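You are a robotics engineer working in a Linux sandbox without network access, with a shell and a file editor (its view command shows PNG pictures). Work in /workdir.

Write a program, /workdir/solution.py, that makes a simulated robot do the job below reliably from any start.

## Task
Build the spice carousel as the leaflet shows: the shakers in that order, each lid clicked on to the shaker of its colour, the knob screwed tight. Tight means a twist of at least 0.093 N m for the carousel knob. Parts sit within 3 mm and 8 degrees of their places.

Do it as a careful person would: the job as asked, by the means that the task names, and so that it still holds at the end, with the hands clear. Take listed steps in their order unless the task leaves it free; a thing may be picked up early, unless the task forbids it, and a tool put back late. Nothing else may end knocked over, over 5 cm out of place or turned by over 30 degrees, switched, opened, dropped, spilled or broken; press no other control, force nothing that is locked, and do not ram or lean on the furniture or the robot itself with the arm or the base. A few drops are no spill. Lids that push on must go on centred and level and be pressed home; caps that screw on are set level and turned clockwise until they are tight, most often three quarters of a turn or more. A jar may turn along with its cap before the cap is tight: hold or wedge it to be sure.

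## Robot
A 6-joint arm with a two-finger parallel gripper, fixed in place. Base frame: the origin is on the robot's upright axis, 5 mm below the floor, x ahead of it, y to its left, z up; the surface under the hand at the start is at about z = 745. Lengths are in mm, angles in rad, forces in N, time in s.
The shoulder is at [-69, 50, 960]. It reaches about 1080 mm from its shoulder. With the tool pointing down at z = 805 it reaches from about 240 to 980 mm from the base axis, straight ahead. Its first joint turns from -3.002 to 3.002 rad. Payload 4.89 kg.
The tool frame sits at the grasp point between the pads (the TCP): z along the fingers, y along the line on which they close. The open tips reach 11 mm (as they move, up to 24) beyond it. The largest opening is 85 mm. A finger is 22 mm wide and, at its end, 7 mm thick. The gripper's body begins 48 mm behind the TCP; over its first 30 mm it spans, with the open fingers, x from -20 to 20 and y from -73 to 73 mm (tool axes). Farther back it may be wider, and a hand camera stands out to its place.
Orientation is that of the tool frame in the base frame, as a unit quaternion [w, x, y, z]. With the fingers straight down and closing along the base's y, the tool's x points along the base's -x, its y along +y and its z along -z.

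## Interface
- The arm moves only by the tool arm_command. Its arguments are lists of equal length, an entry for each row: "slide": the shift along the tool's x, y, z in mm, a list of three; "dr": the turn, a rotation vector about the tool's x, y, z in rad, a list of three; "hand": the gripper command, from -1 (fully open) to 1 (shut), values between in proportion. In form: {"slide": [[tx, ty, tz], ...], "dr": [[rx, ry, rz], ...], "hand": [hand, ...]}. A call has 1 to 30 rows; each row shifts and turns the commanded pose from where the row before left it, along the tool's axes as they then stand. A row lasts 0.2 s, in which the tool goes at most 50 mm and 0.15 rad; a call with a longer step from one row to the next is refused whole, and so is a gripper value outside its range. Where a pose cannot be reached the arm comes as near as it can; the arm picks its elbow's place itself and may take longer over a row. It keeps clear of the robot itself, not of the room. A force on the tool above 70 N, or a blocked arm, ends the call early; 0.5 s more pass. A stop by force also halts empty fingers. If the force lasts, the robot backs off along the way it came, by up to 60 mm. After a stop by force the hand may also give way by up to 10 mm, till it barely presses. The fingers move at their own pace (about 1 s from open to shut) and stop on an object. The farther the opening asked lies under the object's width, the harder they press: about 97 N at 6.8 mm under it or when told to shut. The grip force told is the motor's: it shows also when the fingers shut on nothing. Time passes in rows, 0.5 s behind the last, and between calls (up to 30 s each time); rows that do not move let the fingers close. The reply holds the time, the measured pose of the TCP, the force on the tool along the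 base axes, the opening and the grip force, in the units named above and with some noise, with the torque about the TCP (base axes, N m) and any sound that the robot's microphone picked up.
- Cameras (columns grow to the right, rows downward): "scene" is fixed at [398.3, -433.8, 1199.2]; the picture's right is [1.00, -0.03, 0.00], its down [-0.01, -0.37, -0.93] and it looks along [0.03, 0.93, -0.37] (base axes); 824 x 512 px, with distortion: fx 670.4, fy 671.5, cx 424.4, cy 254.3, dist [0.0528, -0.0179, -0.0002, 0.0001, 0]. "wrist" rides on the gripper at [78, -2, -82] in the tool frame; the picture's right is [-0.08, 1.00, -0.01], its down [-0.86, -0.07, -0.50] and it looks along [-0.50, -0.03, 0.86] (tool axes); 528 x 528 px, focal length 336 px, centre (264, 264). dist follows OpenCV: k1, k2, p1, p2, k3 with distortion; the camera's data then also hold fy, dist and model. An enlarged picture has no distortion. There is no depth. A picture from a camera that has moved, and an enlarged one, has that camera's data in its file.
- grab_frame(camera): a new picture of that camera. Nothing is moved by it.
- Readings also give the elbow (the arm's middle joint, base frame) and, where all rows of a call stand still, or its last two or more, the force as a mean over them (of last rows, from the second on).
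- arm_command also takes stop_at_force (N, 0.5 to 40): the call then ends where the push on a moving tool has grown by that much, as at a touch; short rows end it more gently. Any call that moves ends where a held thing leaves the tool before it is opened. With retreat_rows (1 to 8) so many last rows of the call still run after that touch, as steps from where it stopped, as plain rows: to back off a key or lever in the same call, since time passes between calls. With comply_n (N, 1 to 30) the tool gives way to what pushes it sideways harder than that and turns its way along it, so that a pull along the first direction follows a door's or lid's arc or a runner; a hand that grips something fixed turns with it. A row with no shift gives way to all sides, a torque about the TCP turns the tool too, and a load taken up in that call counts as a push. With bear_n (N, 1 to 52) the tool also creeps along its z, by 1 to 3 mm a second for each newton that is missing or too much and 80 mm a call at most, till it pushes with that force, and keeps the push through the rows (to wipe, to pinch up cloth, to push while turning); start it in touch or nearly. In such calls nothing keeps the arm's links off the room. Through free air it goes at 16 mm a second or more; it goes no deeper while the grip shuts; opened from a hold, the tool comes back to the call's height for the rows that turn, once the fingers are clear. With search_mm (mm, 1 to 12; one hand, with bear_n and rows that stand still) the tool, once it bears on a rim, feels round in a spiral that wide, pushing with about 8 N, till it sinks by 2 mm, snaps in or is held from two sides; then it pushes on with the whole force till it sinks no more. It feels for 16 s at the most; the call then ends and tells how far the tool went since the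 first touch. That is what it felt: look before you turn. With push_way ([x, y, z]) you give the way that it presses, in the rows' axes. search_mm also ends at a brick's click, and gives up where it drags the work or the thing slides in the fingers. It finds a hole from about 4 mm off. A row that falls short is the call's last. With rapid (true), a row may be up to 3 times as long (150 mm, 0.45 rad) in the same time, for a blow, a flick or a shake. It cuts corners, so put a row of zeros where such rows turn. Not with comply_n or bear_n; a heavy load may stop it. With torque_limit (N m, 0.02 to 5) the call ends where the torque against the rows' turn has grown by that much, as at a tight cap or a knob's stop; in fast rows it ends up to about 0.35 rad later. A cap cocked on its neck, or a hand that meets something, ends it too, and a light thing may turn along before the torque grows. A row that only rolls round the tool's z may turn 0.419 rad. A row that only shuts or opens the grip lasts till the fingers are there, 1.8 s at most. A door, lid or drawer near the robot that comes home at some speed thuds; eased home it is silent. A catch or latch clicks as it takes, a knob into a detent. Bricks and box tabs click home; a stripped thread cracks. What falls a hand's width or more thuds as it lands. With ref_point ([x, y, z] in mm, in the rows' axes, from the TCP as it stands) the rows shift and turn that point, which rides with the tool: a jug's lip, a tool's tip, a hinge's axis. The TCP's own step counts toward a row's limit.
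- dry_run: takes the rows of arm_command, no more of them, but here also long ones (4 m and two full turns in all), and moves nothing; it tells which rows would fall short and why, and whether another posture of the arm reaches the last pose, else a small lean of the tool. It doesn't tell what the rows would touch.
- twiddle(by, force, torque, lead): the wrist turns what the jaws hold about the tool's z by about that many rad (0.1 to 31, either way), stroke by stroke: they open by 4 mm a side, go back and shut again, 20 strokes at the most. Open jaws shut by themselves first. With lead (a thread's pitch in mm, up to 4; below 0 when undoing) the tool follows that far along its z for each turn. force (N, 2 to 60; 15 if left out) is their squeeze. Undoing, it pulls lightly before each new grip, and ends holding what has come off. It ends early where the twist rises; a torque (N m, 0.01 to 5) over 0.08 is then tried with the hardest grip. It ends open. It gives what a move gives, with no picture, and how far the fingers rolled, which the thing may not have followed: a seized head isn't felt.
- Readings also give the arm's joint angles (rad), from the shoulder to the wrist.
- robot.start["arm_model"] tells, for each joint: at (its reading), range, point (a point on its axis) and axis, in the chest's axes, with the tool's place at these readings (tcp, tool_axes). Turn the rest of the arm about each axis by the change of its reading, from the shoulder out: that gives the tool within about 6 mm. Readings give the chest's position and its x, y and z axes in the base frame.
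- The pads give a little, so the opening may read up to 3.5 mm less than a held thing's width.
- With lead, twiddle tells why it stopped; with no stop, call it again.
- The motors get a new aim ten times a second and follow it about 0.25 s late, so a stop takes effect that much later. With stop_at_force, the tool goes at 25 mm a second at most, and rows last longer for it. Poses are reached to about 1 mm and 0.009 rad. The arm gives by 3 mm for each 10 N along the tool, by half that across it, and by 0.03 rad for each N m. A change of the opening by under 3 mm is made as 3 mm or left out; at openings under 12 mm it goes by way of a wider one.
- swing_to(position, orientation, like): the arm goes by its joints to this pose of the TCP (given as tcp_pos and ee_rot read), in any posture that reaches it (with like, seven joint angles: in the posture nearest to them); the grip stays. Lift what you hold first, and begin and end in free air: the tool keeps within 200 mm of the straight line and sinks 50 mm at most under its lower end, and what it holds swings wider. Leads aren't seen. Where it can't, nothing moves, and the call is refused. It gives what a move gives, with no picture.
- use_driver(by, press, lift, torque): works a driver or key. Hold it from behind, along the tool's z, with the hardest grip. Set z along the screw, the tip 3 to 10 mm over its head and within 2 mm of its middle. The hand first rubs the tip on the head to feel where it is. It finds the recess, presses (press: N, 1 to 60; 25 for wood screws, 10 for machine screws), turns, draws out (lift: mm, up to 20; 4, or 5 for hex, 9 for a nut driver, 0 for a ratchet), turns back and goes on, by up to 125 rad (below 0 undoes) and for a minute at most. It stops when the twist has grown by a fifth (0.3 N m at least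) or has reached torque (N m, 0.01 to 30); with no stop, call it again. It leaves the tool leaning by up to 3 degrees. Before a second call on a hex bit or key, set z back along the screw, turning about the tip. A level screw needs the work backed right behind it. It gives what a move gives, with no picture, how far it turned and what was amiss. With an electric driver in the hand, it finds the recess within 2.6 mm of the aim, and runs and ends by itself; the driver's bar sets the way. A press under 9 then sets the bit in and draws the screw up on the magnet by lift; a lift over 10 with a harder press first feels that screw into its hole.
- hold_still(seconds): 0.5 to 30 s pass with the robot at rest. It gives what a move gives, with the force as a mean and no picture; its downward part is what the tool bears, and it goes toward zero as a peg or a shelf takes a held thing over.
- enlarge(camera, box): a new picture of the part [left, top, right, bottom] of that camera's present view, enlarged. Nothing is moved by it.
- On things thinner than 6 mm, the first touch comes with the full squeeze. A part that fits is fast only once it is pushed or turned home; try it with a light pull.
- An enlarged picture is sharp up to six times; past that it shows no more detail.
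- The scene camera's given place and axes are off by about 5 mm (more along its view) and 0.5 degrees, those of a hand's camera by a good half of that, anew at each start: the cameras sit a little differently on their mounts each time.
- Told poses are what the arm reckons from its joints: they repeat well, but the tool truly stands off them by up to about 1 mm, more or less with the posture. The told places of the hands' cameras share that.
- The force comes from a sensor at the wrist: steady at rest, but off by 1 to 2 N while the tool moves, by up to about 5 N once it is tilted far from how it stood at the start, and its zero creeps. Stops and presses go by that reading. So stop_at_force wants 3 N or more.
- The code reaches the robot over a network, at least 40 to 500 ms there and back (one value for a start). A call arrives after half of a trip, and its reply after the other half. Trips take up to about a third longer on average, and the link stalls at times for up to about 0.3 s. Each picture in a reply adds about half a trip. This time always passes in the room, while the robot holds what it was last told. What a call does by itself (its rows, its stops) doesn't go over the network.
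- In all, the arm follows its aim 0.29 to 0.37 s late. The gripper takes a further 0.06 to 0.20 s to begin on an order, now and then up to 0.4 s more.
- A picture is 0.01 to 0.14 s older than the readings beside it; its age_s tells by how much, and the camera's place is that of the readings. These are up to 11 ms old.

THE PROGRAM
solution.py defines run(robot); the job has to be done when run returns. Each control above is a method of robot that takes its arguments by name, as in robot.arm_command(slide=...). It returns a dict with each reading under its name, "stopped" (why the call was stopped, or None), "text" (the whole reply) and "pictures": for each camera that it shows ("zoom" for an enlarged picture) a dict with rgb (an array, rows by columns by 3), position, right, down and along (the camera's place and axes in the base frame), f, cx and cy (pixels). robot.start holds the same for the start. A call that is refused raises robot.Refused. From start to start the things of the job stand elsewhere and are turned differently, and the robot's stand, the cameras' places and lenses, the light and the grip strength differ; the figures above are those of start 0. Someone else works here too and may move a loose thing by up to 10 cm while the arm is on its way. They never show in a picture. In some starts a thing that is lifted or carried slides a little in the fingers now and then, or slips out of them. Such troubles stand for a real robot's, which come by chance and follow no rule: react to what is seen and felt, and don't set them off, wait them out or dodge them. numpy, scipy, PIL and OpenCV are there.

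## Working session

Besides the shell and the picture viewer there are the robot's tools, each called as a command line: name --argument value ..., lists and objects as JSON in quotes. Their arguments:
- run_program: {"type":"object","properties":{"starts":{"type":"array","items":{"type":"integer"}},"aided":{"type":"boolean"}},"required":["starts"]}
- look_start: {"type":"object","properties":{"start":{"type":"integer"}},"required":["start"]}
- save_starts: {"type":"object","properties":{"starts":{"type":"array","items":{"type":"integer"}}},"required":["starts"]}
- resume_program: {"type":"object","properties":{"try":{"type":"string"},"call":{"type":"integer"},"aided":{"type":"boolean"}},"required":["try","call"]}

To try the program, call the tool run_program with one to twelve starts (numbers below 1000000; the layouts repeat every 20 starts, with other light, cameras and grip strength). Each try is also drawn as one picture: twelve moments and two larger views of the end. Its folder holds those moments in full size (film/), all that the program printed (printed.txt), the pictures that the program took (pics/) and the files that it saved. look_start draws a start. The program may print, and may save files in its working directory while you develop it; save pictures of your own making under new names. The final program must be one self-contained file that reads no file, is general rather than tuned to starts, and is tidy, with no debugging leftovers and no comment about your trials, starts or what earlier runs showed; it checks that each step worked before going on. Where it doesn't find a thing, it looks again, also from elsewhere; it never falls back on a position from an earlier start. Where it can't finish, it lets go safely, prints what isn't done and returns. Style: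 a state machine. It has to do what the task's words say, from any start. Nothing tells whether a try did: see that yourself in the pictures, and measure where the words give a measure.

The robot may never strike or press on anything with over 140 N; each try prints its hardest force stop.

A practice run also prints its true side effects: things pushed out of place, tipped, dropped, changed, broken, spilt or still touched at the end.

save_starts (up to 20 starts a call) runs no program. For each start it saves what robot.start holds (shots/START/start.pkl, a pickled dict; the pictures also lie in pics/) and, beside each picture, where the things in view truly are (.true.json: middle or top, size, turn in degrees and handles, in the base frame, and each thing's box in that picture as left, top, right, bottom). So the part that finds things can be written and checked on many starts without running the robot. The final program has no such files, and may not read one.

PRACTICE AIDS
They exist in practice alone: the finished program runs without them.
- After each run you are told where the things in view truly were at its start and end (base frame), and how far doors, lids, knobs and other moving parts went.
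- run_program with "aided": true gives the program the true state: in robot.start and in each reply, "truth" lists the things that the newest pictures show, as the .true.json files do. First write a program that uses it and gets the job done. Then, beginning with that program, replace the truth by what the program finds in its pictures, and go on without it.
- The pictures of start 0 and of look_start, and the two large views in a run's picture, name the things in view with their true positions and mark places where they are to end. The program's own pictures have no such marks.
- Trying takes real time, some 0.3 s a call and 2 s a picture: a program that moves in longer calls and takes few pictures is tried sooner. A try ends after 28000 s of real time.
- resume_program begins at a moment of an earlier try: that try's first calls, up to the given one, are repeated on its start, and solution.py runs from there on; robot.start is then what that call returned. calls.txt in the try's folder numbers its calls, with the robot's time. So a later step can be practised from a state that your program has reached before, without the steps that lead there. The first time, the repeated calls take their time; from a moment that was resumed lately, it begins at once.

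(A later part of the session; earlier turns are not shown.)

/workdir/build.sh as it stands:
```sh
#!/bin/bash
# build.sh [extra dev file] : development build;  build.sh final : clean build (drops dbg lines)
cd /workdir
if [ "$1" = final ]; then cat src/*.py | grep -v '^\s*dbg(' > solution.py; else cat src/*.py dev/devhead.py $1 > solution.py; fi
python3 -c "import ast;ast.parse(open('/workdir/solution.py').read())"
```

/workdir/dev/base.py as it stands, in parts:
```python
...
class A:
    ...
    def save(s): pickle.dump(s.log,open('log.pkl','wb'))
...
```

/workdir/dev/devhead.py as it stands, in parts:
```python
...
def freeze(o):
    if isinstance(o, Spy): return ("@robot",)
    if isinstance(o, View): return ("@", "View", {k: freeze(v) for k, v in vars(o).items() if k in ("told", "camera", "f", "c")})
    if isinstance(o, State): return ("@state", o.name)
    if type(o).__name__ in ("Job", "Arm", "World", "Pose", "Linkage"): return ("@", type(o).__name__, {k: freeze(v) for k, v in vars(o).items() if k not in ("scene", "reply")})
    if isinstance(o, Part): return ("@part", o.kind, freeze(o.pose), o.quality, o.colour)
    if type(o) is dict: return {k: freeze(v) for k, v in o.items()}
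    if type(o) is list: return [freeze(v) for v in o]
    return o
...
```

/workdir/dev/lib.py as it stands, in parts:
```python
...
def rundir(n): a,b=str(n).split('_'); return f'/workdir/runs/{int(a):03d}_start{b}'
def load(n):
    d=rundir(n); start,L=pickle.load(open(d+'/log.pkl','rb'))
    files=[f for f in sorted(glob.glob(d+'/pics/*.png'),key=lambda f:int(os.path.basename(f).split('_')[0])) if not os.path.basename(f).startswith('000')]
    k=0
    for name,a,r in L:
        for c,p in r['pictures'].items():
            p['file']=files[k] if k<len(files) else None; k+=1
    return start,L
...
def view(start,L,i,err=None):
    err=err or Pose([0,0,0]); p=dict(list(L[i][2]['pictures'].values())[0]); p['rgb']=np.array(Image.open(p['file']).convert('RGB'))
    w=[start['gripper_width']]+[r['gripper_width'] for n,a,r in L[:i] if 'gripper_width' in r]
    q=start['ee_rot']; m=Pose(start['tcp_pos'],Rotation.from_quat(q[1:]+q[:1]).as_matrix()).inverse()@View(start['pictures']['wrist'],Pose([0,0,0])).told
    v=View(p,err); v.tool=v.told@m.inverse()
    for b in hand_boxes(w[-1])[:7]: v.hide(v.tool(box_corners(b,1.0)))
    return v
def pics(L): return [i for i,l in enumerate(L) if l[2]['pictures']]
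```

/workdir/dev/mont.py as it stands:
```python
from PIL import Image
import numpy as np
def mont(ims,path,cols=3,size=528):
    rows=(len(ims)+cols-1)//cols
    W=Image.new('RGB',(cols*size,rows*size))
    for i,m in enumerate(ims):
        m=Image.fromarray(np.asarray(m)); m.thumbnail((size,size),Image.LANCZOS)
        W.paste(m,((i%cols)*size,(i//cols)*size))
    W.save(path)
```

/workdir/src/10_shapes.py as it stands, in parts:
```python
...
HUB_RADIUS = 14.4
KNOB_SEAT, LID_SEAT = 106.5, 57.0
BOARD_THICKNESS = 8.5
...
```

```bash
cd /workdir && python3 dev/rep.py 11
```

```text
== 011_start0 CRASH | t 125.0 [58] real 172.31 cpu 41.48 | minq loc 0.84 last 0.87 hold 0.84 track 0.61 base nan insp nan | snaps | strokes 0 setdowns 0
    NameError: name 'KNOB_TRAVEL' is not defined
== 011_start1 CRASH | t 139.6 [58] real 183.81 cpu 47.8 | minq loc 0.72 last 0.80 hold 0.86 track 0.60 base nan insp nan | snaps | strokes 0 setdowns 0
    NameError: name 'KNOB_TRAVEL' is not defined
== 011_start12 CRASH | t 122.7 [56] real 170.47 cpu 44.04 | minq loc 0.74 last 0.90 hold 0.91 track 0.64 base nan insp nan | snaps | strokes 0 setdowns 0
    NameError: name 'KNOB_TRAVEL' is not defined
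== 011_start13 CRASH | t 116.6 [58] real 161.08 cpu 41.33 | minq loc 0.84 last 0.83 hold 0.80 track 0.54 base nan insp nan | snaps | strokes 0 setdowns 0
    NameError: name 'KNOB_TRAVEL' is not defined
```

```bash
cd /workdir && sed -i 's/^KNOB_SEAT, LID_SEAT = 106.5, 57.0/KNOB_SEAT, LID_SEAT = 106.5, 57.0\nKNOB_TRAVEL, LID_TRAVEL = 7.0, 2.0  # how far they stand proud until they are fastened/' src/10_shapes.py && cat > dev/lint.py <<'EOF'
import ast,builtins,symtable,re
src=open('/workdir/solution.py').read(); ast.parse(src)
top=symtable.symtable(src,'s','exec'); known={s.get_name() for s in top.get_symbols() if s.is_assigned() or s.is_imported() or s.is_namespace()}|set(dir(builtins))
def walk(t):
    for s in t.get_symbols():
        if s.is_referenced() and (s.is_global() or t is top) and s.get_name() not in known: print('UNDEFINED',s.get_name(),'in',t.get_name())
    for c in t.get_children(): walk(c)
walk(top)
tree=ast.parse(src)
defs={n.name for n in ast.walk(tree) if isinstance(n,(ast.FunctionDef,ast.ClassDef))}|{n.attr for n in ast.walk(tree) if isinstance(n,ast.Attribute) and isinstance(n.ctx,ast.Store)}
for n in ast.walk(tree):
    if isinstance(n,ast.Attribute) and ast.unparse(n.value) in('self','arm','world','self.arm','self.world','part','view') and n.attr not in defs: print('NO ATTR',ast.unparse(n),n.lineno)
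for name in sorted(known-set(dir(builtins))|{n.name for n in ast.walk(tree) if isinstance(n,ast.FunctionDef)}):
    if len(re.findall(r'\b'+name+r'\b',src,re.I))<2 and not name.startswith('__') and name!='devrun': print('unused',name)
EOF
sed -i 's/^python3 -c.*/python3 dev\/lint.py/' build.sh && ./build.sh
```

```text
(no output)
```

run_program --starts '[0,1,12,13]' --aided true

```text
start 0: the program ran to its end; ended at 916 s after 511 calls; force stops 0; side effects: none; picture: runs/012_start0/film.png
truly, at the start (base frame, mm): bearing ring middle [715.0, 339.0, 759.0], turned 139.0 degrees; spice turntable middle [344.0, 631.0, 787.0], turned -119.0 degrees; red paprika shaker middle [397.0, 258.0, 778.0], turned 119.0 degrees; green marjoram shaker middle [680.0, 281.0, 787.0], turned 74.0 degrees; yellow caraway shaker middle [639.0, 121.0, 787.0], turned 107.0 degrees; black pepper shaker middle [551.0, 273.0, 787.0], turned 149.0 degrees; blue garlic shaker middle [655.0, 404.0, 787.0], turned -23.0 degrees; red shaker lid middle [445.0, 307.0, 761.0], turned -163.0 degrees; green shaker lid middle [523.0, 193.0, 761.0], turned -33.0 degrees; yellow shaker lid middle [382.0, 332.0, 761.0], turned -148.0 degrees; black shaker lid middle [546.0, 140.0, 761.0], turned -172.0 degrees; blue shaker lid middle [303.0, 425.0, 761.0], turned 25.0 degrees; carousel knob middle [201.0, 592.0, 768.0], turned -85.0 degrees
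truly, at the end (base frame, mm): spice turntable middle [495.0, 451.0, 821.0], turned -119.0 degrees; red paprika shaker middle [454.0, 411.0, 830.0], turned 137.0 degrees; green marjoram shaker middle [519.0, 400.0, 830.0], turned 19.0 degrees; yellow caraway shaker middle [552.0, 457.0, 830.0], turned 131.0 degrees; black pepper shaker middle [505.0, 506.0, 830.0], turned -150.0 degrees; blue garlic shaker middle [446.0, 477.0, 830.0], turned -81.0 degrees; red shaker lid middle [454.0, 411.0, 862.0], turned -145.0 degrees; green shaker lid middle [519.0, 400.0, 862.0], turned 66.0 degrees; yellow shaker lid middle [552.0, 457.0, 862.0], turned -145.0 degrees; black shaker lid middle [505.0, 506.0, 862.0], turned -133.0 degrees; blue shaker lid middle [446.0, 477.0, 862.0], turned 12.0 degrees; carousel knob middle [495.0, 450.0, 874.0], turned 130.0 degrees; carousel foot middle [495.0, 450.0, 814.0], turned -49.0 degrees; carousel parts board middle [480.0, 439.0, 749.0], turned -49.0 degrees
The carousel is built.

start 1: the program crashed; ended at 861 s after 389 calls; force stops 0; side effects: none; picture: runs/012_start1/film.png
truly, at the start (base frame, mm): bearing ring middle [149.0, 606.0, 747.0], turned 65.0 degrees; spice turntable middle [242.0, 818.0, 777.0], turned 9.0 degrees; red paprika shaker middle [610.0, 400.0, 777.0], turned 137.0 degrees; green marjoram shaker middle [340.0, 399.0, 757.0], turned -31.0 degrees; yellow caraway shaker middle [523.0, 529.0, 777.0], turned -90.0 degrees; black pepper shaker middle [579.0, 601.0, 777.0], turned -48.0 degrees; blue garlic shaker middle [753.0, 431.0, 757.0], turned 56.0 degrees; red shaker lid middle [342.0, 486.0, 753.0], turned 73.0 degrees; green shaker lid middle [721.0, 576.0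, 752.0], turned -6.0 degrees; yellow shaker lid middle [396.0, 502.0, 753.0], turned 123.0 degrees; black shaker lid middle [477.0, 420.0, 753.0], turned -102.0 degrees; blue shaker lid middle [559.0, 362.0, 753.0], turned 39.0 degrees; carousel knob middle [242.0, 551.0, 759.0], turned 152.0 degrees; carousel foot middle [412.0, 639.0, 803.0], turned -38.0 degrees; carousel parts board middle [400.0, 624.0, 741.0], turned -38.0 degrees
truly, at the end (base frame, mm): spice turntable middle [412.0, 640.0, 810.0], turned -36.0 degrees; red paprika shaker middle [381.0, 597.0, 818.0], turned 161.0 degrees; green marjoram shaker middle [443.0, 596.0, 818.0], turned -72.0 degrees; yellow caraway shaker middle [463.0, 657.0, 818.0], turned -79.0 degrees; black pepper shaker middle [412.0, 695.0, 818.0], turned 25.0 degrees; blue garlic shaker middle [183.0, 761.0, 766.0], turned -26.0 degrees; red shaker lid middle [342.0, 486.0, 753.0], turned 73.0 degrees; green shaker lid middle [721.0, 576.0, 752.0], turned -6.0 degrees; yellow shaker lid middle [396.0, 502.0, 753.0], turned 123.0 degrees; black shaker lid middle [477.0, 420.0, 753.0], turned -102.0 degrees; blue shaker lid middle [559.0, 362.0, 753.0], turned 39.0 degrees; carousel knob middle [412.0, 640.0, 860.0], turned 45.0 degrees; carousel foot middle [412.0, 640.0, 803.0], turned -38.0 degrees; carousel parts board middle [400.0, 624.0, 741.0], turned -38.0 degrees; spice carousel leaflet middle [567.0, 836.0, 870.0], turned -38.0 degrees
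SET_DOWN (blue shaker): the arm did not get there: stopped in row 24: the held thing left the tool; the commanded pose is now the measured one
PICK (blue shaker): there is no room to grasp the blue shaker
PICK (blue shaker): there is no room to grasp the blue shaker
PICK (blue shaker): there is no room to grasp the blue shaker
PICK (blue shaker): there is no room to grasp the blue shaker
PICK (blue shaker): there is no room to grasp the blue shaker
PICK (blue shaker): there is no room to grasp the blue shaker
PICK (blue shaker): there is no room to grasp the blue shaker
Not done: blue shaker, red lid, green lid, yellow lid, black lid, blue lid
Traceback (most recent call last):
  File "solution.py", line 1701, in run
    pickle.dump(SNAPS, open("snaps.pkl", "wb"))
    ~~~~~~~~~~~^^^^^^^^^^^^^^^^^^^^^^^^^^^^^^^^
_pickle.PicklingError: Can't pickle <enum 'State'>: import of module '<run_path>' failed

start 12: the program crashed; ended at 583 s after 288 calls; force stops 0; side effects: none; picture: runs/012_start12/film.png
truly, at the start (base frame, mm): bearing ring middle [553.0, -117.0, 744.0], turned 13.0 degrees; spice turntable middle [658.0, 305.0, 771.0], turned 96.0 degrees; red paprika shaker middle [546.0, -211.0, 771.0], turned 152.0 degrees; green marjoram shaker middle [678.0, -96.0, 771.0], turned -108.0 degrees; yellow caraway shaker middle [417.0, -172.0, 751.0], turned 98.0 degrees; black pepper shaker middle [848.0, -287.0, 750.0], turned -95.0 degrees; blue garlic shaker middle [670.0, -340.0, 762.0], turned -82.0 degrees; red shaker lid middle [488.0, 162.0, 746.0], turned 23.0 degrees; green shaker lid middle [464.0, -209.0, 743.0], turned 139.0 degrees; yellow shaker lid middle [492.0, 321.0, 746.0], turned -133.0 degrees; black shaker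 lid middle [738.0, -342.0, 737.0], turned 27.0 degrees; blue shaker lid middle [608.0, -325.0, 744.0], turned -98.0 degrees; carousel knob middle [472.0, 36.0, 752.0], turned -114.0 degrees; carousel foot middle [646.0, 15.0, 797.0], turned -88.0 degrees; carousel parts board middle [626.0, 14.0, 735.0], turned -88.0 degrees; spice carousel leaflet middle [896.0, 23.0, 863.0], turned -88.0 degrees
truly, at the end (base frame, mm): spice turntable middle [647.0, 15.0, 805.0], turned 47.0 degrees; red paprika shaker middle [591.0, 21.0, 812.0], turned 175.0 degrees; green marjoram shaker middle [623.0, -36.0, 812.0], turned -137.0 degrees; yellow caraway shaker middle [417.0, -172.0, 751.0], turned 98.0 degrees; black pepper shaker middle [848.0, -287.0, 750.0], turned -95.0 degrees; blue garlic shaker middle [670.0, -340.0, 762.0], turned -82.0 degrees; red shaker lid middle [488.0, 162.0, 746.0], turned 23.0 degrees; green shaker lid middle [464.0, -209.0, 743.0], turned 139.0 degrees; yellow shaker lid middle [492.0, 321.0, 746.0], turned -133.0 degrees; black shaker lid middle [738.0, -342.0, 737.0], turned 27.0 degrees; blue shaker lid middle [608.0, -324.0, 744.0], turned -98.0 degrees; carousel knob middle [647.0, 15.0, 855.0], turned -102.0 degrees; carousel foot middle [647.0, 15.0, 797.0], turned -88.0 degrees; carousel parts board middle [626.0, 14.0, 735.0], turned -88.0 degrees; spice carousel leaflet middle [896.0, 23.0, 863.0], turned -88.0 degrees
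PICK (yellow shaker): there is no room to grasp the yellow shaker
PICK (yellow shaker): there is no room to grasp the yellow shaker
PICK (yellow shaker): there is no room to grasp the yellow shaker
PICK (yellow shaker): there is no room to grasp the yellow shaker
PICK (yellow shaker): there is no room to grasp the yellow shaker
PICK (yellow shaker): there is no room to grasp the yellow shaker
PICK (yellow shaker): there is no room to grasp the yellow shaker
PICK (yellow shaker): there is no room to grasp the yellow shaker
Not done: yellow shaker, black shaker, blue shaker, red lid, green lid, yellow lid, black lid, blue lid
Traceback (most recent call last):
  File "solution.py", line 1701, in run
    pickle.dump(SNAPS, open("snaps.pkl", "wb"))
    ~~~~~~~~~~~^^^^^^^^^^^^^^^^^^^^^^^^^^^^^^^^
_pickle.PicklingError: Can't pickle <enum 'State'>: import of module '<run_path>' failed

start 13: the program crashed; ended at 685 s after 371 calls; force stops 0; side effects: none; picture: runs/012_start13/film.png
truly, at the start (base frame, mm): bearing ring middle [236.0, 532.0, 756.0], turned -166.0 degrees; spice turntable middle [323.0, 719.0, 787.0], turned 24.0 degrees; red paprika shaker middle [574.0, 214.0, 767.0], turned -32.0 degrees; green marjoram shaker middle [784.0, 471.0, 788.0], turned 54.0 degrees; yellow caraway shaker middle [507.0, 346.0, 788.0], turned -113.0 degrees; black pepper shaker middle [766.0, 403.0, 788.0], turned 62.0 degrees; blue garlic shaker middle [914.0, 457.0, 767.0], turned -101.0 degrees; red shaker lid middle [697.0, 412.0, 762.0], turned 101.0 degrees; green shaker lid middle [531.0, 417.0, 762.0], turned -173.0 degrees; yellow shaker lid middle [417.0, 411.0, 762.0], turned 47.0 degrees; black shaker lid middle [576.0, 381.0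, 762.0], turned 32.0 degrees; blue shaker lid middle [580.0, 482.0, 762.0], turned 36.0 degrees; carousel knob middle [369.0, 473.0, 768.0], turned 57.0 degrees
truly, at the end (base frame, mm): spice turntable middle [500.0, 569.0, 822.0], turned 30.0 degrees; red paprika shaker middle [462.0, 527.0, 830.0], turned 18.0 degrees; green marjoram shaker middle [528.0, 521.0, 830.0], turned -13.0 degrees; yellow caraway shaker middle [555.0, 581.0, 830.0], turned -100.0 degrees; black pepper shaker middle [506.0, 625.0, 830.0], turned 130.0 degrees; blue garlic shaker middle [914.0, 457.0, 767.0], turned -101.0 degrees; red shaker lid middle [697.0, 412.0, 762.0], turned 101.0 degrees; green shaker lid middle [531.0, 417.0, 762.0], turned -173.0 degrees; yellow shaker lid middle [418.0, 411.0, 762.0], turned 47.0 degrees; black shaker lid middle [577.0, 381.0, 762.0], turned 32.0 degrees; blue shaker lid middle [580.0, 482.0, 762.0], turned 36.0 degrees; carousel knob middle [500.0, 569.0, 874.0], turned -151.0 degrees; carousel foot middle [500.0, 569.0, 814.0], turned -38.0 degrees; carousel parts board middle [488.0, 554.0, 750.0], turned -38.0 degrees; spice carousel leaflet middle [654.0, 765.0, 879.0], turned -38.0 degrees
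LOWER (yellow shaker): it sticks
PICK (blue shaker): there is no room to grasp the blue shaker
PICK (blue shaker): there is no room to grasp the blue shaker
PICK (blue shaker): there is no room to grasp the blue shaker
PICK (blue shaker): there is no room to grasp the blue shaker
PICK (blue shaker): there is no room to grasp the blue shaker
PICK (blue shaker): there is no room to grasp the blue shaker
PICK (blue shaker): there is no room to grasp the blue shaker
PICK (blue shaker): there is no room to grasp the blue shaker
Not done: blue shaker, red lid, green lid, yellow lid, black lid, blue lid
Traceback (most recent call last):
  File "solution.py", line 1701, in run
    pickle.dump(SNAPS, open("snaps.pkl", "wb"))
    ~~~~~~~~~~~^^^^^^^^^^^^^^^^^^^^^^^^^^^^^^^^
_pickle.PicklingError: Can't pickle <enum 'State'>: import of module '<run_path>' failed
```

```bash
cd /workdir && python3 dev/rep.py 12
```

```text
== 012_start0 The carousel is built. | t 913.4 11] real 1332.15 cpu 39.45 | minq loc 0.61 last 0.60 hold 0.64 track 0.53 base 0.62 insp 0.63 | snaps 45 45 45 45 45 | strokes 9 setdowns 0
== 012_start1 _pickle.PicklingError: Can't pickle <enu | t 856.9 89] real 1015.55 cpu 85.93 | minq loc 0.66 last 0.63 hold 0.66 track 0.56 base nan insp 0.63 | snaps | strokes 12 setdowns 2
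    [328] SETBACK SET_DOWN blue shaker the arm did not get there: stopped in row 24: the held thing left the tool; the commanded pose is now the measured one
    [352] SETBACK PICK blue shaker there is no room to grasp the blue shaker
    [358] SETBACK PICK blue shaker there is no room to grasp the blue shaker
    [364] SETBACK PICK blue shaker there is no room to grasp the blue shaker
    [370] SETBACK PICK blue shaker there is no room to grasp the blue shaker
    [376] SETBACK PICK blue shaker there is no room to grasp the blue shaker
    [382] SETBACK PICK blue shaker there is no room to grasp the blue shaker
    [388] SETBACK PICK blue shaker there is no room to grasp the blue shaker
== 012_start12 _pickle.PicklingError: Can't pickle <enu | t 579.1 288] real 764.79 cpu 53.88 | minq loc 0.66 last 0.66 hold 0.67 track 0.61 base nan insp 0.66 | snaps | strokes 13 setdowns 0
    [245] SETBACK PICK yellow shaker there is no room to grasp the yellow shaker
    [251] SETBACK PICK yellow shaker there is no room to grasp the yellow shaker
    [257] SETBACK PICK yellow shaker there is no room to grasp the yellow shaker
    [263] SETBACK PICK yellow shaker there is no room to grasp the yellow shaker
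    [269] SETBACK PICK yellow shaker there is no room to grasp the yellow shaker
    [275] SETBACK PICK yellow shaker there is no room to grasp the yellow shaker
    [281] SETBACK PICK yellow shaker there is no room to grasp the yellow shaker
    [287] SETBACK PICK yellow shaker there is no room to grasp the yellow shaker
== 012_start13 _pickle.PicklingError: Can't pickle <enu | t 680.9 371] real 913.03 cpu 57.34 | minq loc 0.61 last 0.60 hold 0.64 track 0.49 base nan insp 0.60 | snaps | strokes 12 setdowns 1
    [279] SETBACK LOWER yellow shaker it sticks
    [328] SETBACK PICK blue shaker there is no room to grasp the blue shaker
    [334] SETBACK PICK blue shaker there is no room to grasp the blue shaker
    [340] SETBACK PICK blue shaker there is no room to grasp the blue shaker
    [346] SETBACK PICK blue shaker there is no room to grasp the blue shaker
    [352] SETBACK PICK blue shaker there is no room to grasp the blue shaker
    [358] SETBACK PICK blue shaker there is no room to grasp the blue shaker
    [364] SETBACK PICK blue shaker there is no room to grasp the blue shaker
    [370] SETBACK PICK blue shaker there is no room to grasp the blue shaker
```

```bash
cd /workdir && python3 - <<'EOF'
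s=open('dev/devhead.py').read()
s=s.replace('''    if type(o) is dict: return {k: freeze(v)''','''    if type(o) is collections.defaultdict: return collections.defaultdict(list)
    if type(o) is dict: return {k: freeze(v)''')
open('dev/devhead.py','w').write(s)
EOF
awk '/STATE LOCATE blue shaker/,/SETBACK PICK/' runs/012_start1/dbg.txt | grep -v 'held kept' | cut -c1-260 | head -20; echo; awk '/STATE CARRY yellow shaker/,/inspect yellow/' runs/012_start13/dbg.txt | cut -c1-200;  grep -E 'lid touch|lowered' runs/012_start0/dbg.txt | tail -15| cut -c1-100; grep -E ' stroke |torque_limit' runs/012_start12/dbg.txt | cut -c1-100
```

```text
[315] STATE LOCATE blue shaker 706.5 
[321] locate blue shaker [726.67 448.79 758.74] 90.91 0.82 moved [-1.28  0.22  0.52] above board 12.46
[321] tint blue shaker [-0.68  0.58]
[321] STATE PICK blue shaker 716.5 
[321] grasp [766.01 422.07 767.77] slant 36.48 roll 1.1 56.85 False 102.25
[323] last look [0.69 0.28 0.  ] 0.86
[327] hold blue shaker [33.22  0.34 34.87] [-0.82  0.01 -0.58] -> [32.86  0.17 35.03] [-0.82 -0.   -0.58] 0.88 39.5 40.85
[327] STATE SET_DOWN blue shaker 731.2 
[328]     arm_command {} stopped in row 24: the held thing left the tool; the commanded pose is now the measured one [149.3, 689.0, 815.6] [-1.1, -0.5, 1.6] [-0.08, -0.05, -0.05] 35.1
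[328] SETBACK SET_DOWN blue shaker the arm did not get there: stopped in row 24: the held thing left the tool; the commanded pose is now the measured one
[328] STATE RECOVER blue shaker 738.0 
[330] STATE LOCATE blue shaker 742.4 
[330] STATE SURVEY blue shaker 742.4 
[346] map blue shaker [182. 761. 766.] t95 q0.62; red lid [343. 486. 752.] t3 q0.66; green lid [721. 576. 747.] t4 q0.56; yellow lid [395. 502. 755.] t15 q0.67; black lid [477. 420. 752.] t2 q0.66; blue lid [558. 362. 752.] t1 q0.60 
[346] STATE LOCATE blue shaker 769.4 
[352] locate blue shaker [169.27 732.95 767.58] 90.71 0.77 moved [ 0.05  0.65 -1.77] above board 21.31
[352] tint blue shaker [-0.76  0.6 ]
[352] STATE PICK blue shaker 802.9 
[352] SETBACK PICK blue shaker there is no room to grasp the blue shaker
[352] STATE LOCATE blue shaker 802.9 

[270] STATE CARRY yellow shaker 545.4 
[274] track turntable [0.19 0.2  0.82] 0.39 0.49
[276]    held kept [-1.07  0.03 49.19] [ -0.14  -0.02 -57.3 ] 0.28 free [ 2.95  0.09 52.08] [ -6.84  -0.5  -56.89] 0.49
[276] hold yellow shaker [-1.02 -0.34 49.23] [-0.   -0.01 -1.  ] -> [-1.34 -0.34 53.53] [ 0.01 -0.01 -1.  ] 0.78 41.5 42.74
[278] lined up [0.27 0.32 0.26] [ 0.6 -0.4 -0.5]
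[278] STATE LOWER yellow shaker 557.3 
[279]     arm_command {'stop_at_force': 8} stopped in row 5: touch [555.3, 580.9, 855.9] [0.8, 0.0, 1.8] [0.1, 0.05, 0.0] 41.5
[279] lowered 5.68 [0.8 0.  1.8]
[279] SETBACK LOWER yellow shaker it sticks
[279] STATE RECOVER yellow shaker 559.0 
[280] STATE CARRY yellow shaker 561.6 
[284] track turntable [-0.08  0.25  0.84] 0.07 0.53
[286]    held kept [-1.4   0.02 53.53] [  0.75   0.   -57.3 ] 0.29 free [ 3.44  0.11 52.16] [ -2.85  -0.53 -57.23] 0.41
[286] hold yellow shaker [-1.34 -0.34 53.53] [ 0.01 -0.01 -1.  ] -> [-1.34 -0.42 58.98] [ 0.01 -0.   -1.  ] 0.75 41.5 42.74
[288] lined up [0.1  0.3  0.41] [ 0.4 -0.6 -1. ]
[288] STATE LOWER yellow shaker 572.4 
[289]     arm_command {'stop_at_force': 8} stopped in row 6: touch [555.3, 581.4, 855.7] [1.0, -1.0, 1.3] [0.15, 0.16, 0.01] 41.5
[289] lowered 0.04 [ 1.  -1.   1.3]
[291] STATE INSPECT yellow shaker 578.3 
[295] inspect yellow shaker [-0.3   0.52  0.46] 0.63 0.61
[330] lowered 1.46 [0.6 0.1 2.2]
[335] lid touch [-0.16  0.15  0.84]
[344] lid touch after True [-1.16 -0.25 -0.06]
[371] lowered 1.62 [ 0.3 -0.4  2. ]
[376] lid touch [-0.51  0.    0.71]
[385] lid touch after True [-2.11 -0.3  -0.49]
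[411] lowered 1.84 [0.7 0.1 1.4]
[416] lid touch [-0.59 -0.51  1.44]
[425] lid touch after True [ 0.01 -0.51 -0.56]
[451] lowered 1.52 [ 0.5 -0.1  2.4]
[456] lid touch [-0.75  0.44  1.25]
[465] lid touch after True [-1.05 -0.36  0.15]
[491] lowered 1.1 [0.7 0.2 2.9]
[496] lid touch [0.28 0.4  0.51]
[505] lid touch after True [-0.92 -1.5  -0.59]
[111] stroke 8.14 2.1 [-2.8 -2.1  3.1]
[116] stroke 6.54 2.1 [-2.7 -2.4  2.9]
[121] stroke 4.34 2.1 [-2.2 -2.8  2.7]
[126] stroke 2.14 2.09 [-3.5 -3.1  4.9]
[131] stroke -0.46 2.1 [-1.6 -0.6  5.2]
[136] stroke -2.56 2.1 [-1.7  0.   4.8]
[141] stroke -5.06 2.09 [-0.8 -0.2  2.7]
[146]     arm_command {'bear_n': 4, 'torque_limit': 0.05} stopped in row 6: the torque grew by the a
[146] stroke -5.36 -1.41 [-0.7 -0.4  0.7]
[152] stroke -11.06 0.1 [-2.5 -0.6 15.3]
[157] stroke -18.46 2.1 [-0.3 -0.4  3.1]
[162] stroke -19.06 2.1 [-0.7  0.   3.3]
[167] stroke -19.66 2.1 [1.5 1.9 4.9]
[172]     arm_command {'bear_n': 4, 'torque_limit': 0.05} stopped in row 17: the torque grew by the 
[172] stroke -21.66 0.11 [-0.5  0.1  0.2]
[178]     arm_command {'bear_n': 15, 'torque_limit': 0.2} stopped in row 16: the torque grew by the 
```

```bash
cd /workdir && ls runs/012_start1/film | tail -4; python3 -c "
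exec(open('dev/lib.py').read())
ims=[]
for r in ('12_1','12_12','12_13'):
    s,L=load(r); i=pics(L)[-1]; f=sorted(glob.glob(rundir(r)+'/film/*'))
    a=Image.open(rundir(r)+'/film.png').convert('RGB').crop((0,600,640,1000))
    ims.append(np.hstack([np.array(a),cv2.resize(view(s,L,i).rgb,(400,400))]))
Image.fromarray(np.vstack(ims)).save('v/ly.png')
"
```

```text
08_409s.png
09_570s.png
10_706s.png
11_861s.png
```

View /workdir/v/ly.png

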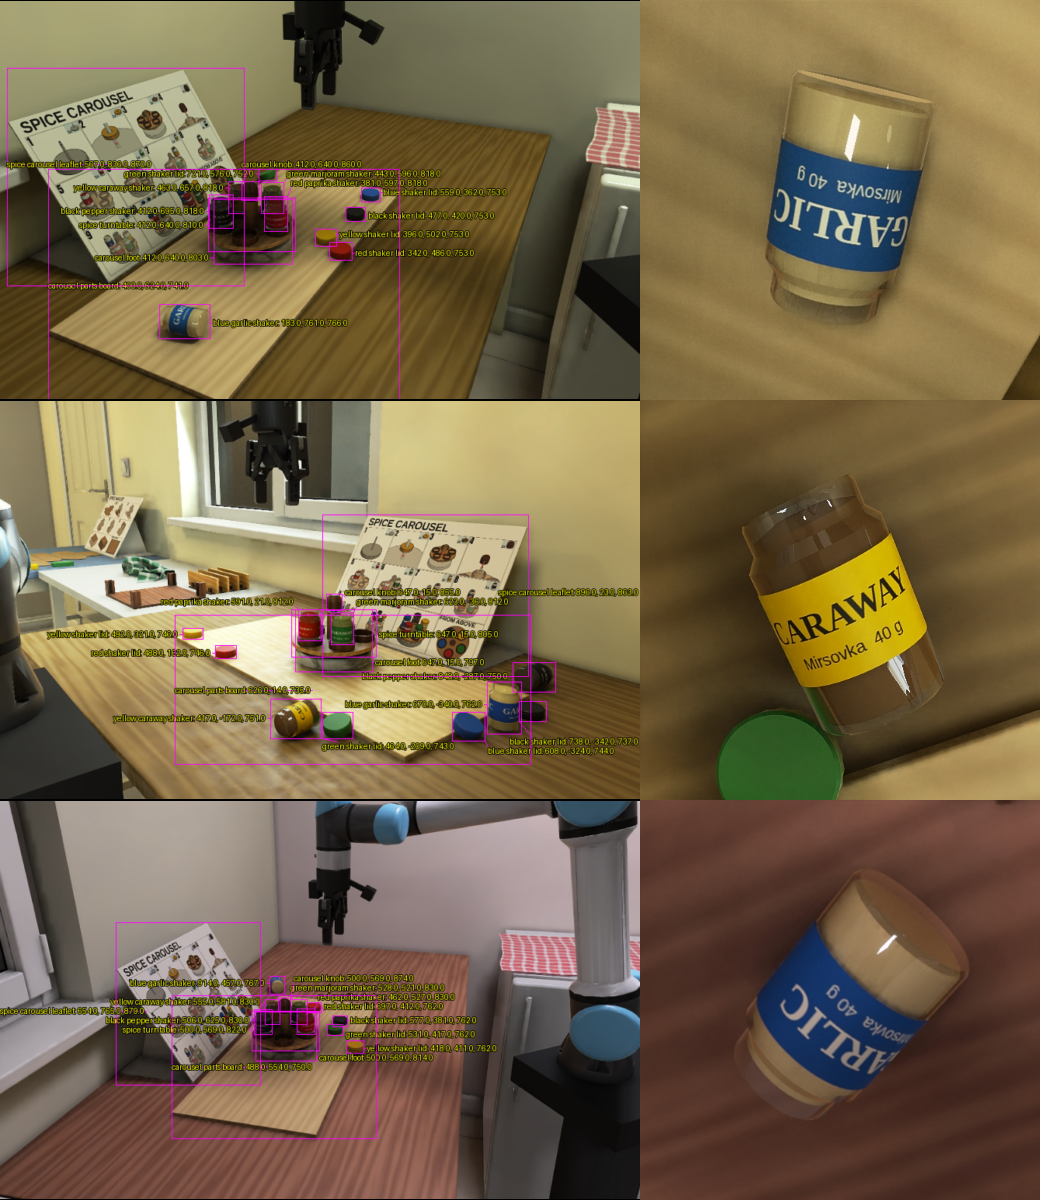

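```bash
cd /workdir && python3 -c "
exec(open('dev/lib.py').read())
s,L=load('12_12')
for i in list(range(120,131))+list(range(145,158)):
    n,a,r=L[i]; print(i+1,r['clock'],len(a['slide']),'dz %.1f rz %.2f'%(sum(x[2] for x in a['slide']),sum(x[2] for x in a['dr'])),a.get('bear_n'),r['tcp_pos'],r['wrist_force'],r['gripper_width'],r['gripper_force'])
s,L=load('12_1')
for i in range(323,329):
    n,a,r=L[i]; print(i+1,n,r.get('tcp_pos'),r.get('wrist_force'),r.get('gripper_width'),r.get('gripper_force'))
"
```

```text
121 257.3 29 dz 0.0 rz 4.20 4 [646.3, 14.2, 872.4] [-2.2, -2.8, 2.7] 30.5 18.9
122 259.2 2 dz 0.0 rz 0.00 None [646.2, 14.2, 872.4] [-0.2, -0.6, -0.2] 38.8 0.1
123 260.4 1 dz 0.0 rz 0.00 None [647.4, 14.9, 871.7] [-0.9, -0.6, -0.4] 38.8 0.2
124 263.6 11 dz 0.0 rz -4.20 None [647.4, 14.8, 871.3] [-0.4, -0.2, 0.1] 38.8 0.0
125 265.4 2 dz 0.0 rz 0.00 None [646.9, 14.6, 871.2] [-2.6, -2.4, 0.4] 30.5 19.3
126 275.4 29 dz 0.0 rz 4.20 4 [646.7, 14.4, 870.2] [-3.5, -3.1, 4.9] 30.5 18.1
127 277.4 2 dz 0.0 rz 0.00 None [646.7, 14.4, 870.2] [-0.4, -0.3, 0.0] 38.8 0.1
128 278.6 1 dz 0.0 rz -0.00 None [647.1, 15.1, 868.4] [-0.5, -0.4, -0.1] 38.8 0.1
129 281.8 11 dz 0.0 rz -4.19 None [647.0, 14.9, 868.4] [-0.1, -0.6, -0.2] 38.8 0.0
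130 283.6 2 dz 0.0 rz 0.00 None [646.9, 14.8, 868.5] [-0.3, -0.5, 0.0] 30.5 18.5
131 290.3 29 dz 0.0 rz 4.20 4 [647.0, 14.6, 867.6] [-1.6, -0.6, 5.2] 30.5 18.5
146 335.1 29 dz 0.0 rz 4.20 4 [646.7, 15.1, 862.7] [-0.7, -0.4, 0.7] 30.5 18.9
147 336.7 2 dz 0.0 rz 0.00 None [646.7, 15.1, 862.7] [-0.2, -0.3, 0.1] 39.2 0.0
148 337.9 1 dz 0.0 rz 0.00 None [646.2, 14.2, 863.0] [-0.1, -0.4, 0.1] 39.2 0.1
149 339.6 3 dz 0.0 rz 0.92 None [646.2, 14.1, 863.0] [-0.3, -0.5, -0.2] 39.5 0.1
150 341.3 2 dz 0.0 rz 0.00 None [646.3, 14.3, 863.2] [-0.2, -0.4, -0.3] 30.5 18.6
151 343.5 6 dz 0.0 rz 0.00 15 [647.0, 14.4, 859.8] [-3.0, 0.9, 13.3] 30.5 18.5
152 350.5 30 dz -0.0 rz 0.60 15 [647.2, 14.0, 857.0] [-2.5, -0.6, 15.3] 30.5 18.5
153 352.7 2 dz 0.0 rz 0.00 None [647.2, 14.0, 857.0] [-0.2, -0.3, 0.4] 39.2 0.0
154 353.9 1 dz -0.0 rz -0.00 None [645.2, 14.5, 850.4] [-0.3, -0.1, 0.5] 39.2 0.1
155 356.0 6 dz 0.0 rz -2.20 None [647.7, 13.4, 850.5] [-0.1, -0.4, -0.2] 39.2 0.1
156 357.9 2 dz 0.0 rz 0.00 None [647.3, 13.2, 850.5] [-0.5, -0.5, -0.1] 30.0 18.6
157 364.7 29 dz -0.0 rz 4.20 4 [647.8, 15.6, 849.6] [-0.3, -0.4, 3.1] 29.5 18.6
158 366.3 2 dz 0.0 rz 0.00 None [647.7, 15.5, 848.3] [-0.5, -0.3, 0.4] 38.8 0.1
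324 arm_command [766.4, 421.9, 767.1] [0.2, -0.6, 2.5] 57.2 0.0
325 arm_command [766.2, 421.9, 767.3] [-0.3, -0.6, 2.3] 39.5 36.0
326 arm_command [766.0, 422.2, 858.1] [-0.6, -0.9, 1.2] 39.5 36.0
327 enlarge None None None None
328 arm_command [149.3, 689.0, 815.6] [-1.1, -0.5, 1.6] 35.1 0.3
329 arm_command [149.5, 688.9, 815.6] [-1.1, -0.4, 1.7] 47.1 0.0
```

```bash
cd /workdir && python3 -c "
exec(open('dev/lib.py').read())
for run in ('12_0','12_1','12_12','12_13','10_19'):
    s,L=load(run); o=[]; last=None
    for n,a,r in L:
        if n=='arm_command' and a['hand'][0]!=last:
            last=a['hand'][0]
            if r['gripper_force']>3: o.append('%.1f/%.1f:%.0f'%(42.5*(1-last),r['gripper_width'],r['gripper_force']))
    print(run,*o[:4],'...',*o[-13:-8],o[-1])
print(s['text'])
"; grep -h ' cal ' runs/012_*/dbg.txt
```

```text
12_0 38.3/43.0:54 23.3/28.7:55 26.3/31.5:55 26.3/31.5:54 ... 37.5/42.3:44 37.5/42.3:46 37.5/42.0:45 37.9/43.0:54 0.0/0.0:77 0.0/0.0:73
12_1 36.1/41.2:43 21.9/27.2:54 24.7/30.0:45 24.7/29.6:45 ... 24.7/29.3:38 24.7/29.6:38 24.7/29.6:38 24.7/29.3:45 24.7/29.6:38 35.3/39.5:36
12_12 36.9/42.0:18 22.4/26.8:20 25.3/30.5:19 25.3/30.5:19 ... 25.3/30.5:19 25.3/30.5:18 25.3/30.5:19 25.3/30.5:19 25.3/30.5:19 36.1/40.8:19
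12_13 38.0/43.2:38 23.1/28.4:38 26.1/31.3:37 26.1/31.3:37 ... 26.1/30.7:31 26.1/31.3:32 26.1/30.7:31 26.1/30.7:31 26.1/30.7:30 37.2/42.0:29
10_19 38.0/42.4:42 22.0/28.0:68 24.9/30.8:58 24.9/30.8:52 ... 24.9/30.4:41 24.9/30.8:52 37.2/40.8:30 37.2/41.2:39 37.2/41.6:36 37.1/42.0:43
clock: 0.0
tcp_pos: [597.6, 143.0, 1062.9]
ee_rot: [0.0, 0.001, 1.0, 0.0]
wrist_force: [0.0, 0.0, 0.0]
torque: [0.0, 0.0, 0.0]
gripper_width: 85.2
gripper_force: 0.0
joint angles: [0.017, 0.131, 0.0, 1.637, 1.766, 1.571, 0.017]
elbow: [115.0, 8.1, 1381.1]
chest position: [-0.1, 0.0, 960.0]
chest axes: [[1.0, -0.0003, 0.0], [0.0003, 1.0, 0.0], [0.0, 0.0, 1.0]]
[13] cal [494.45 449.83 755.5 ] 99.98 [-0.78 -0.55 -3.25] [ 0.17  0.06 -0.27] 0.55 5
[13] cal [412.02 639.72 746.27] 94.99 [ -1.51   1.79 -11.32] [ 0.26 -0.04 -0.12] 0.57 5
[13] cal [646.49  13.94 739.88] 96.73 [-2.92 -3.51  1.83] [0.17 0.24 0.05] 0.68 5
[13] cal [499.77 568.65 754.4 ] 99.4 [ 0.27 -1.13 -0.84] [-0.01  0.04 -0.06] 0.57 5
```

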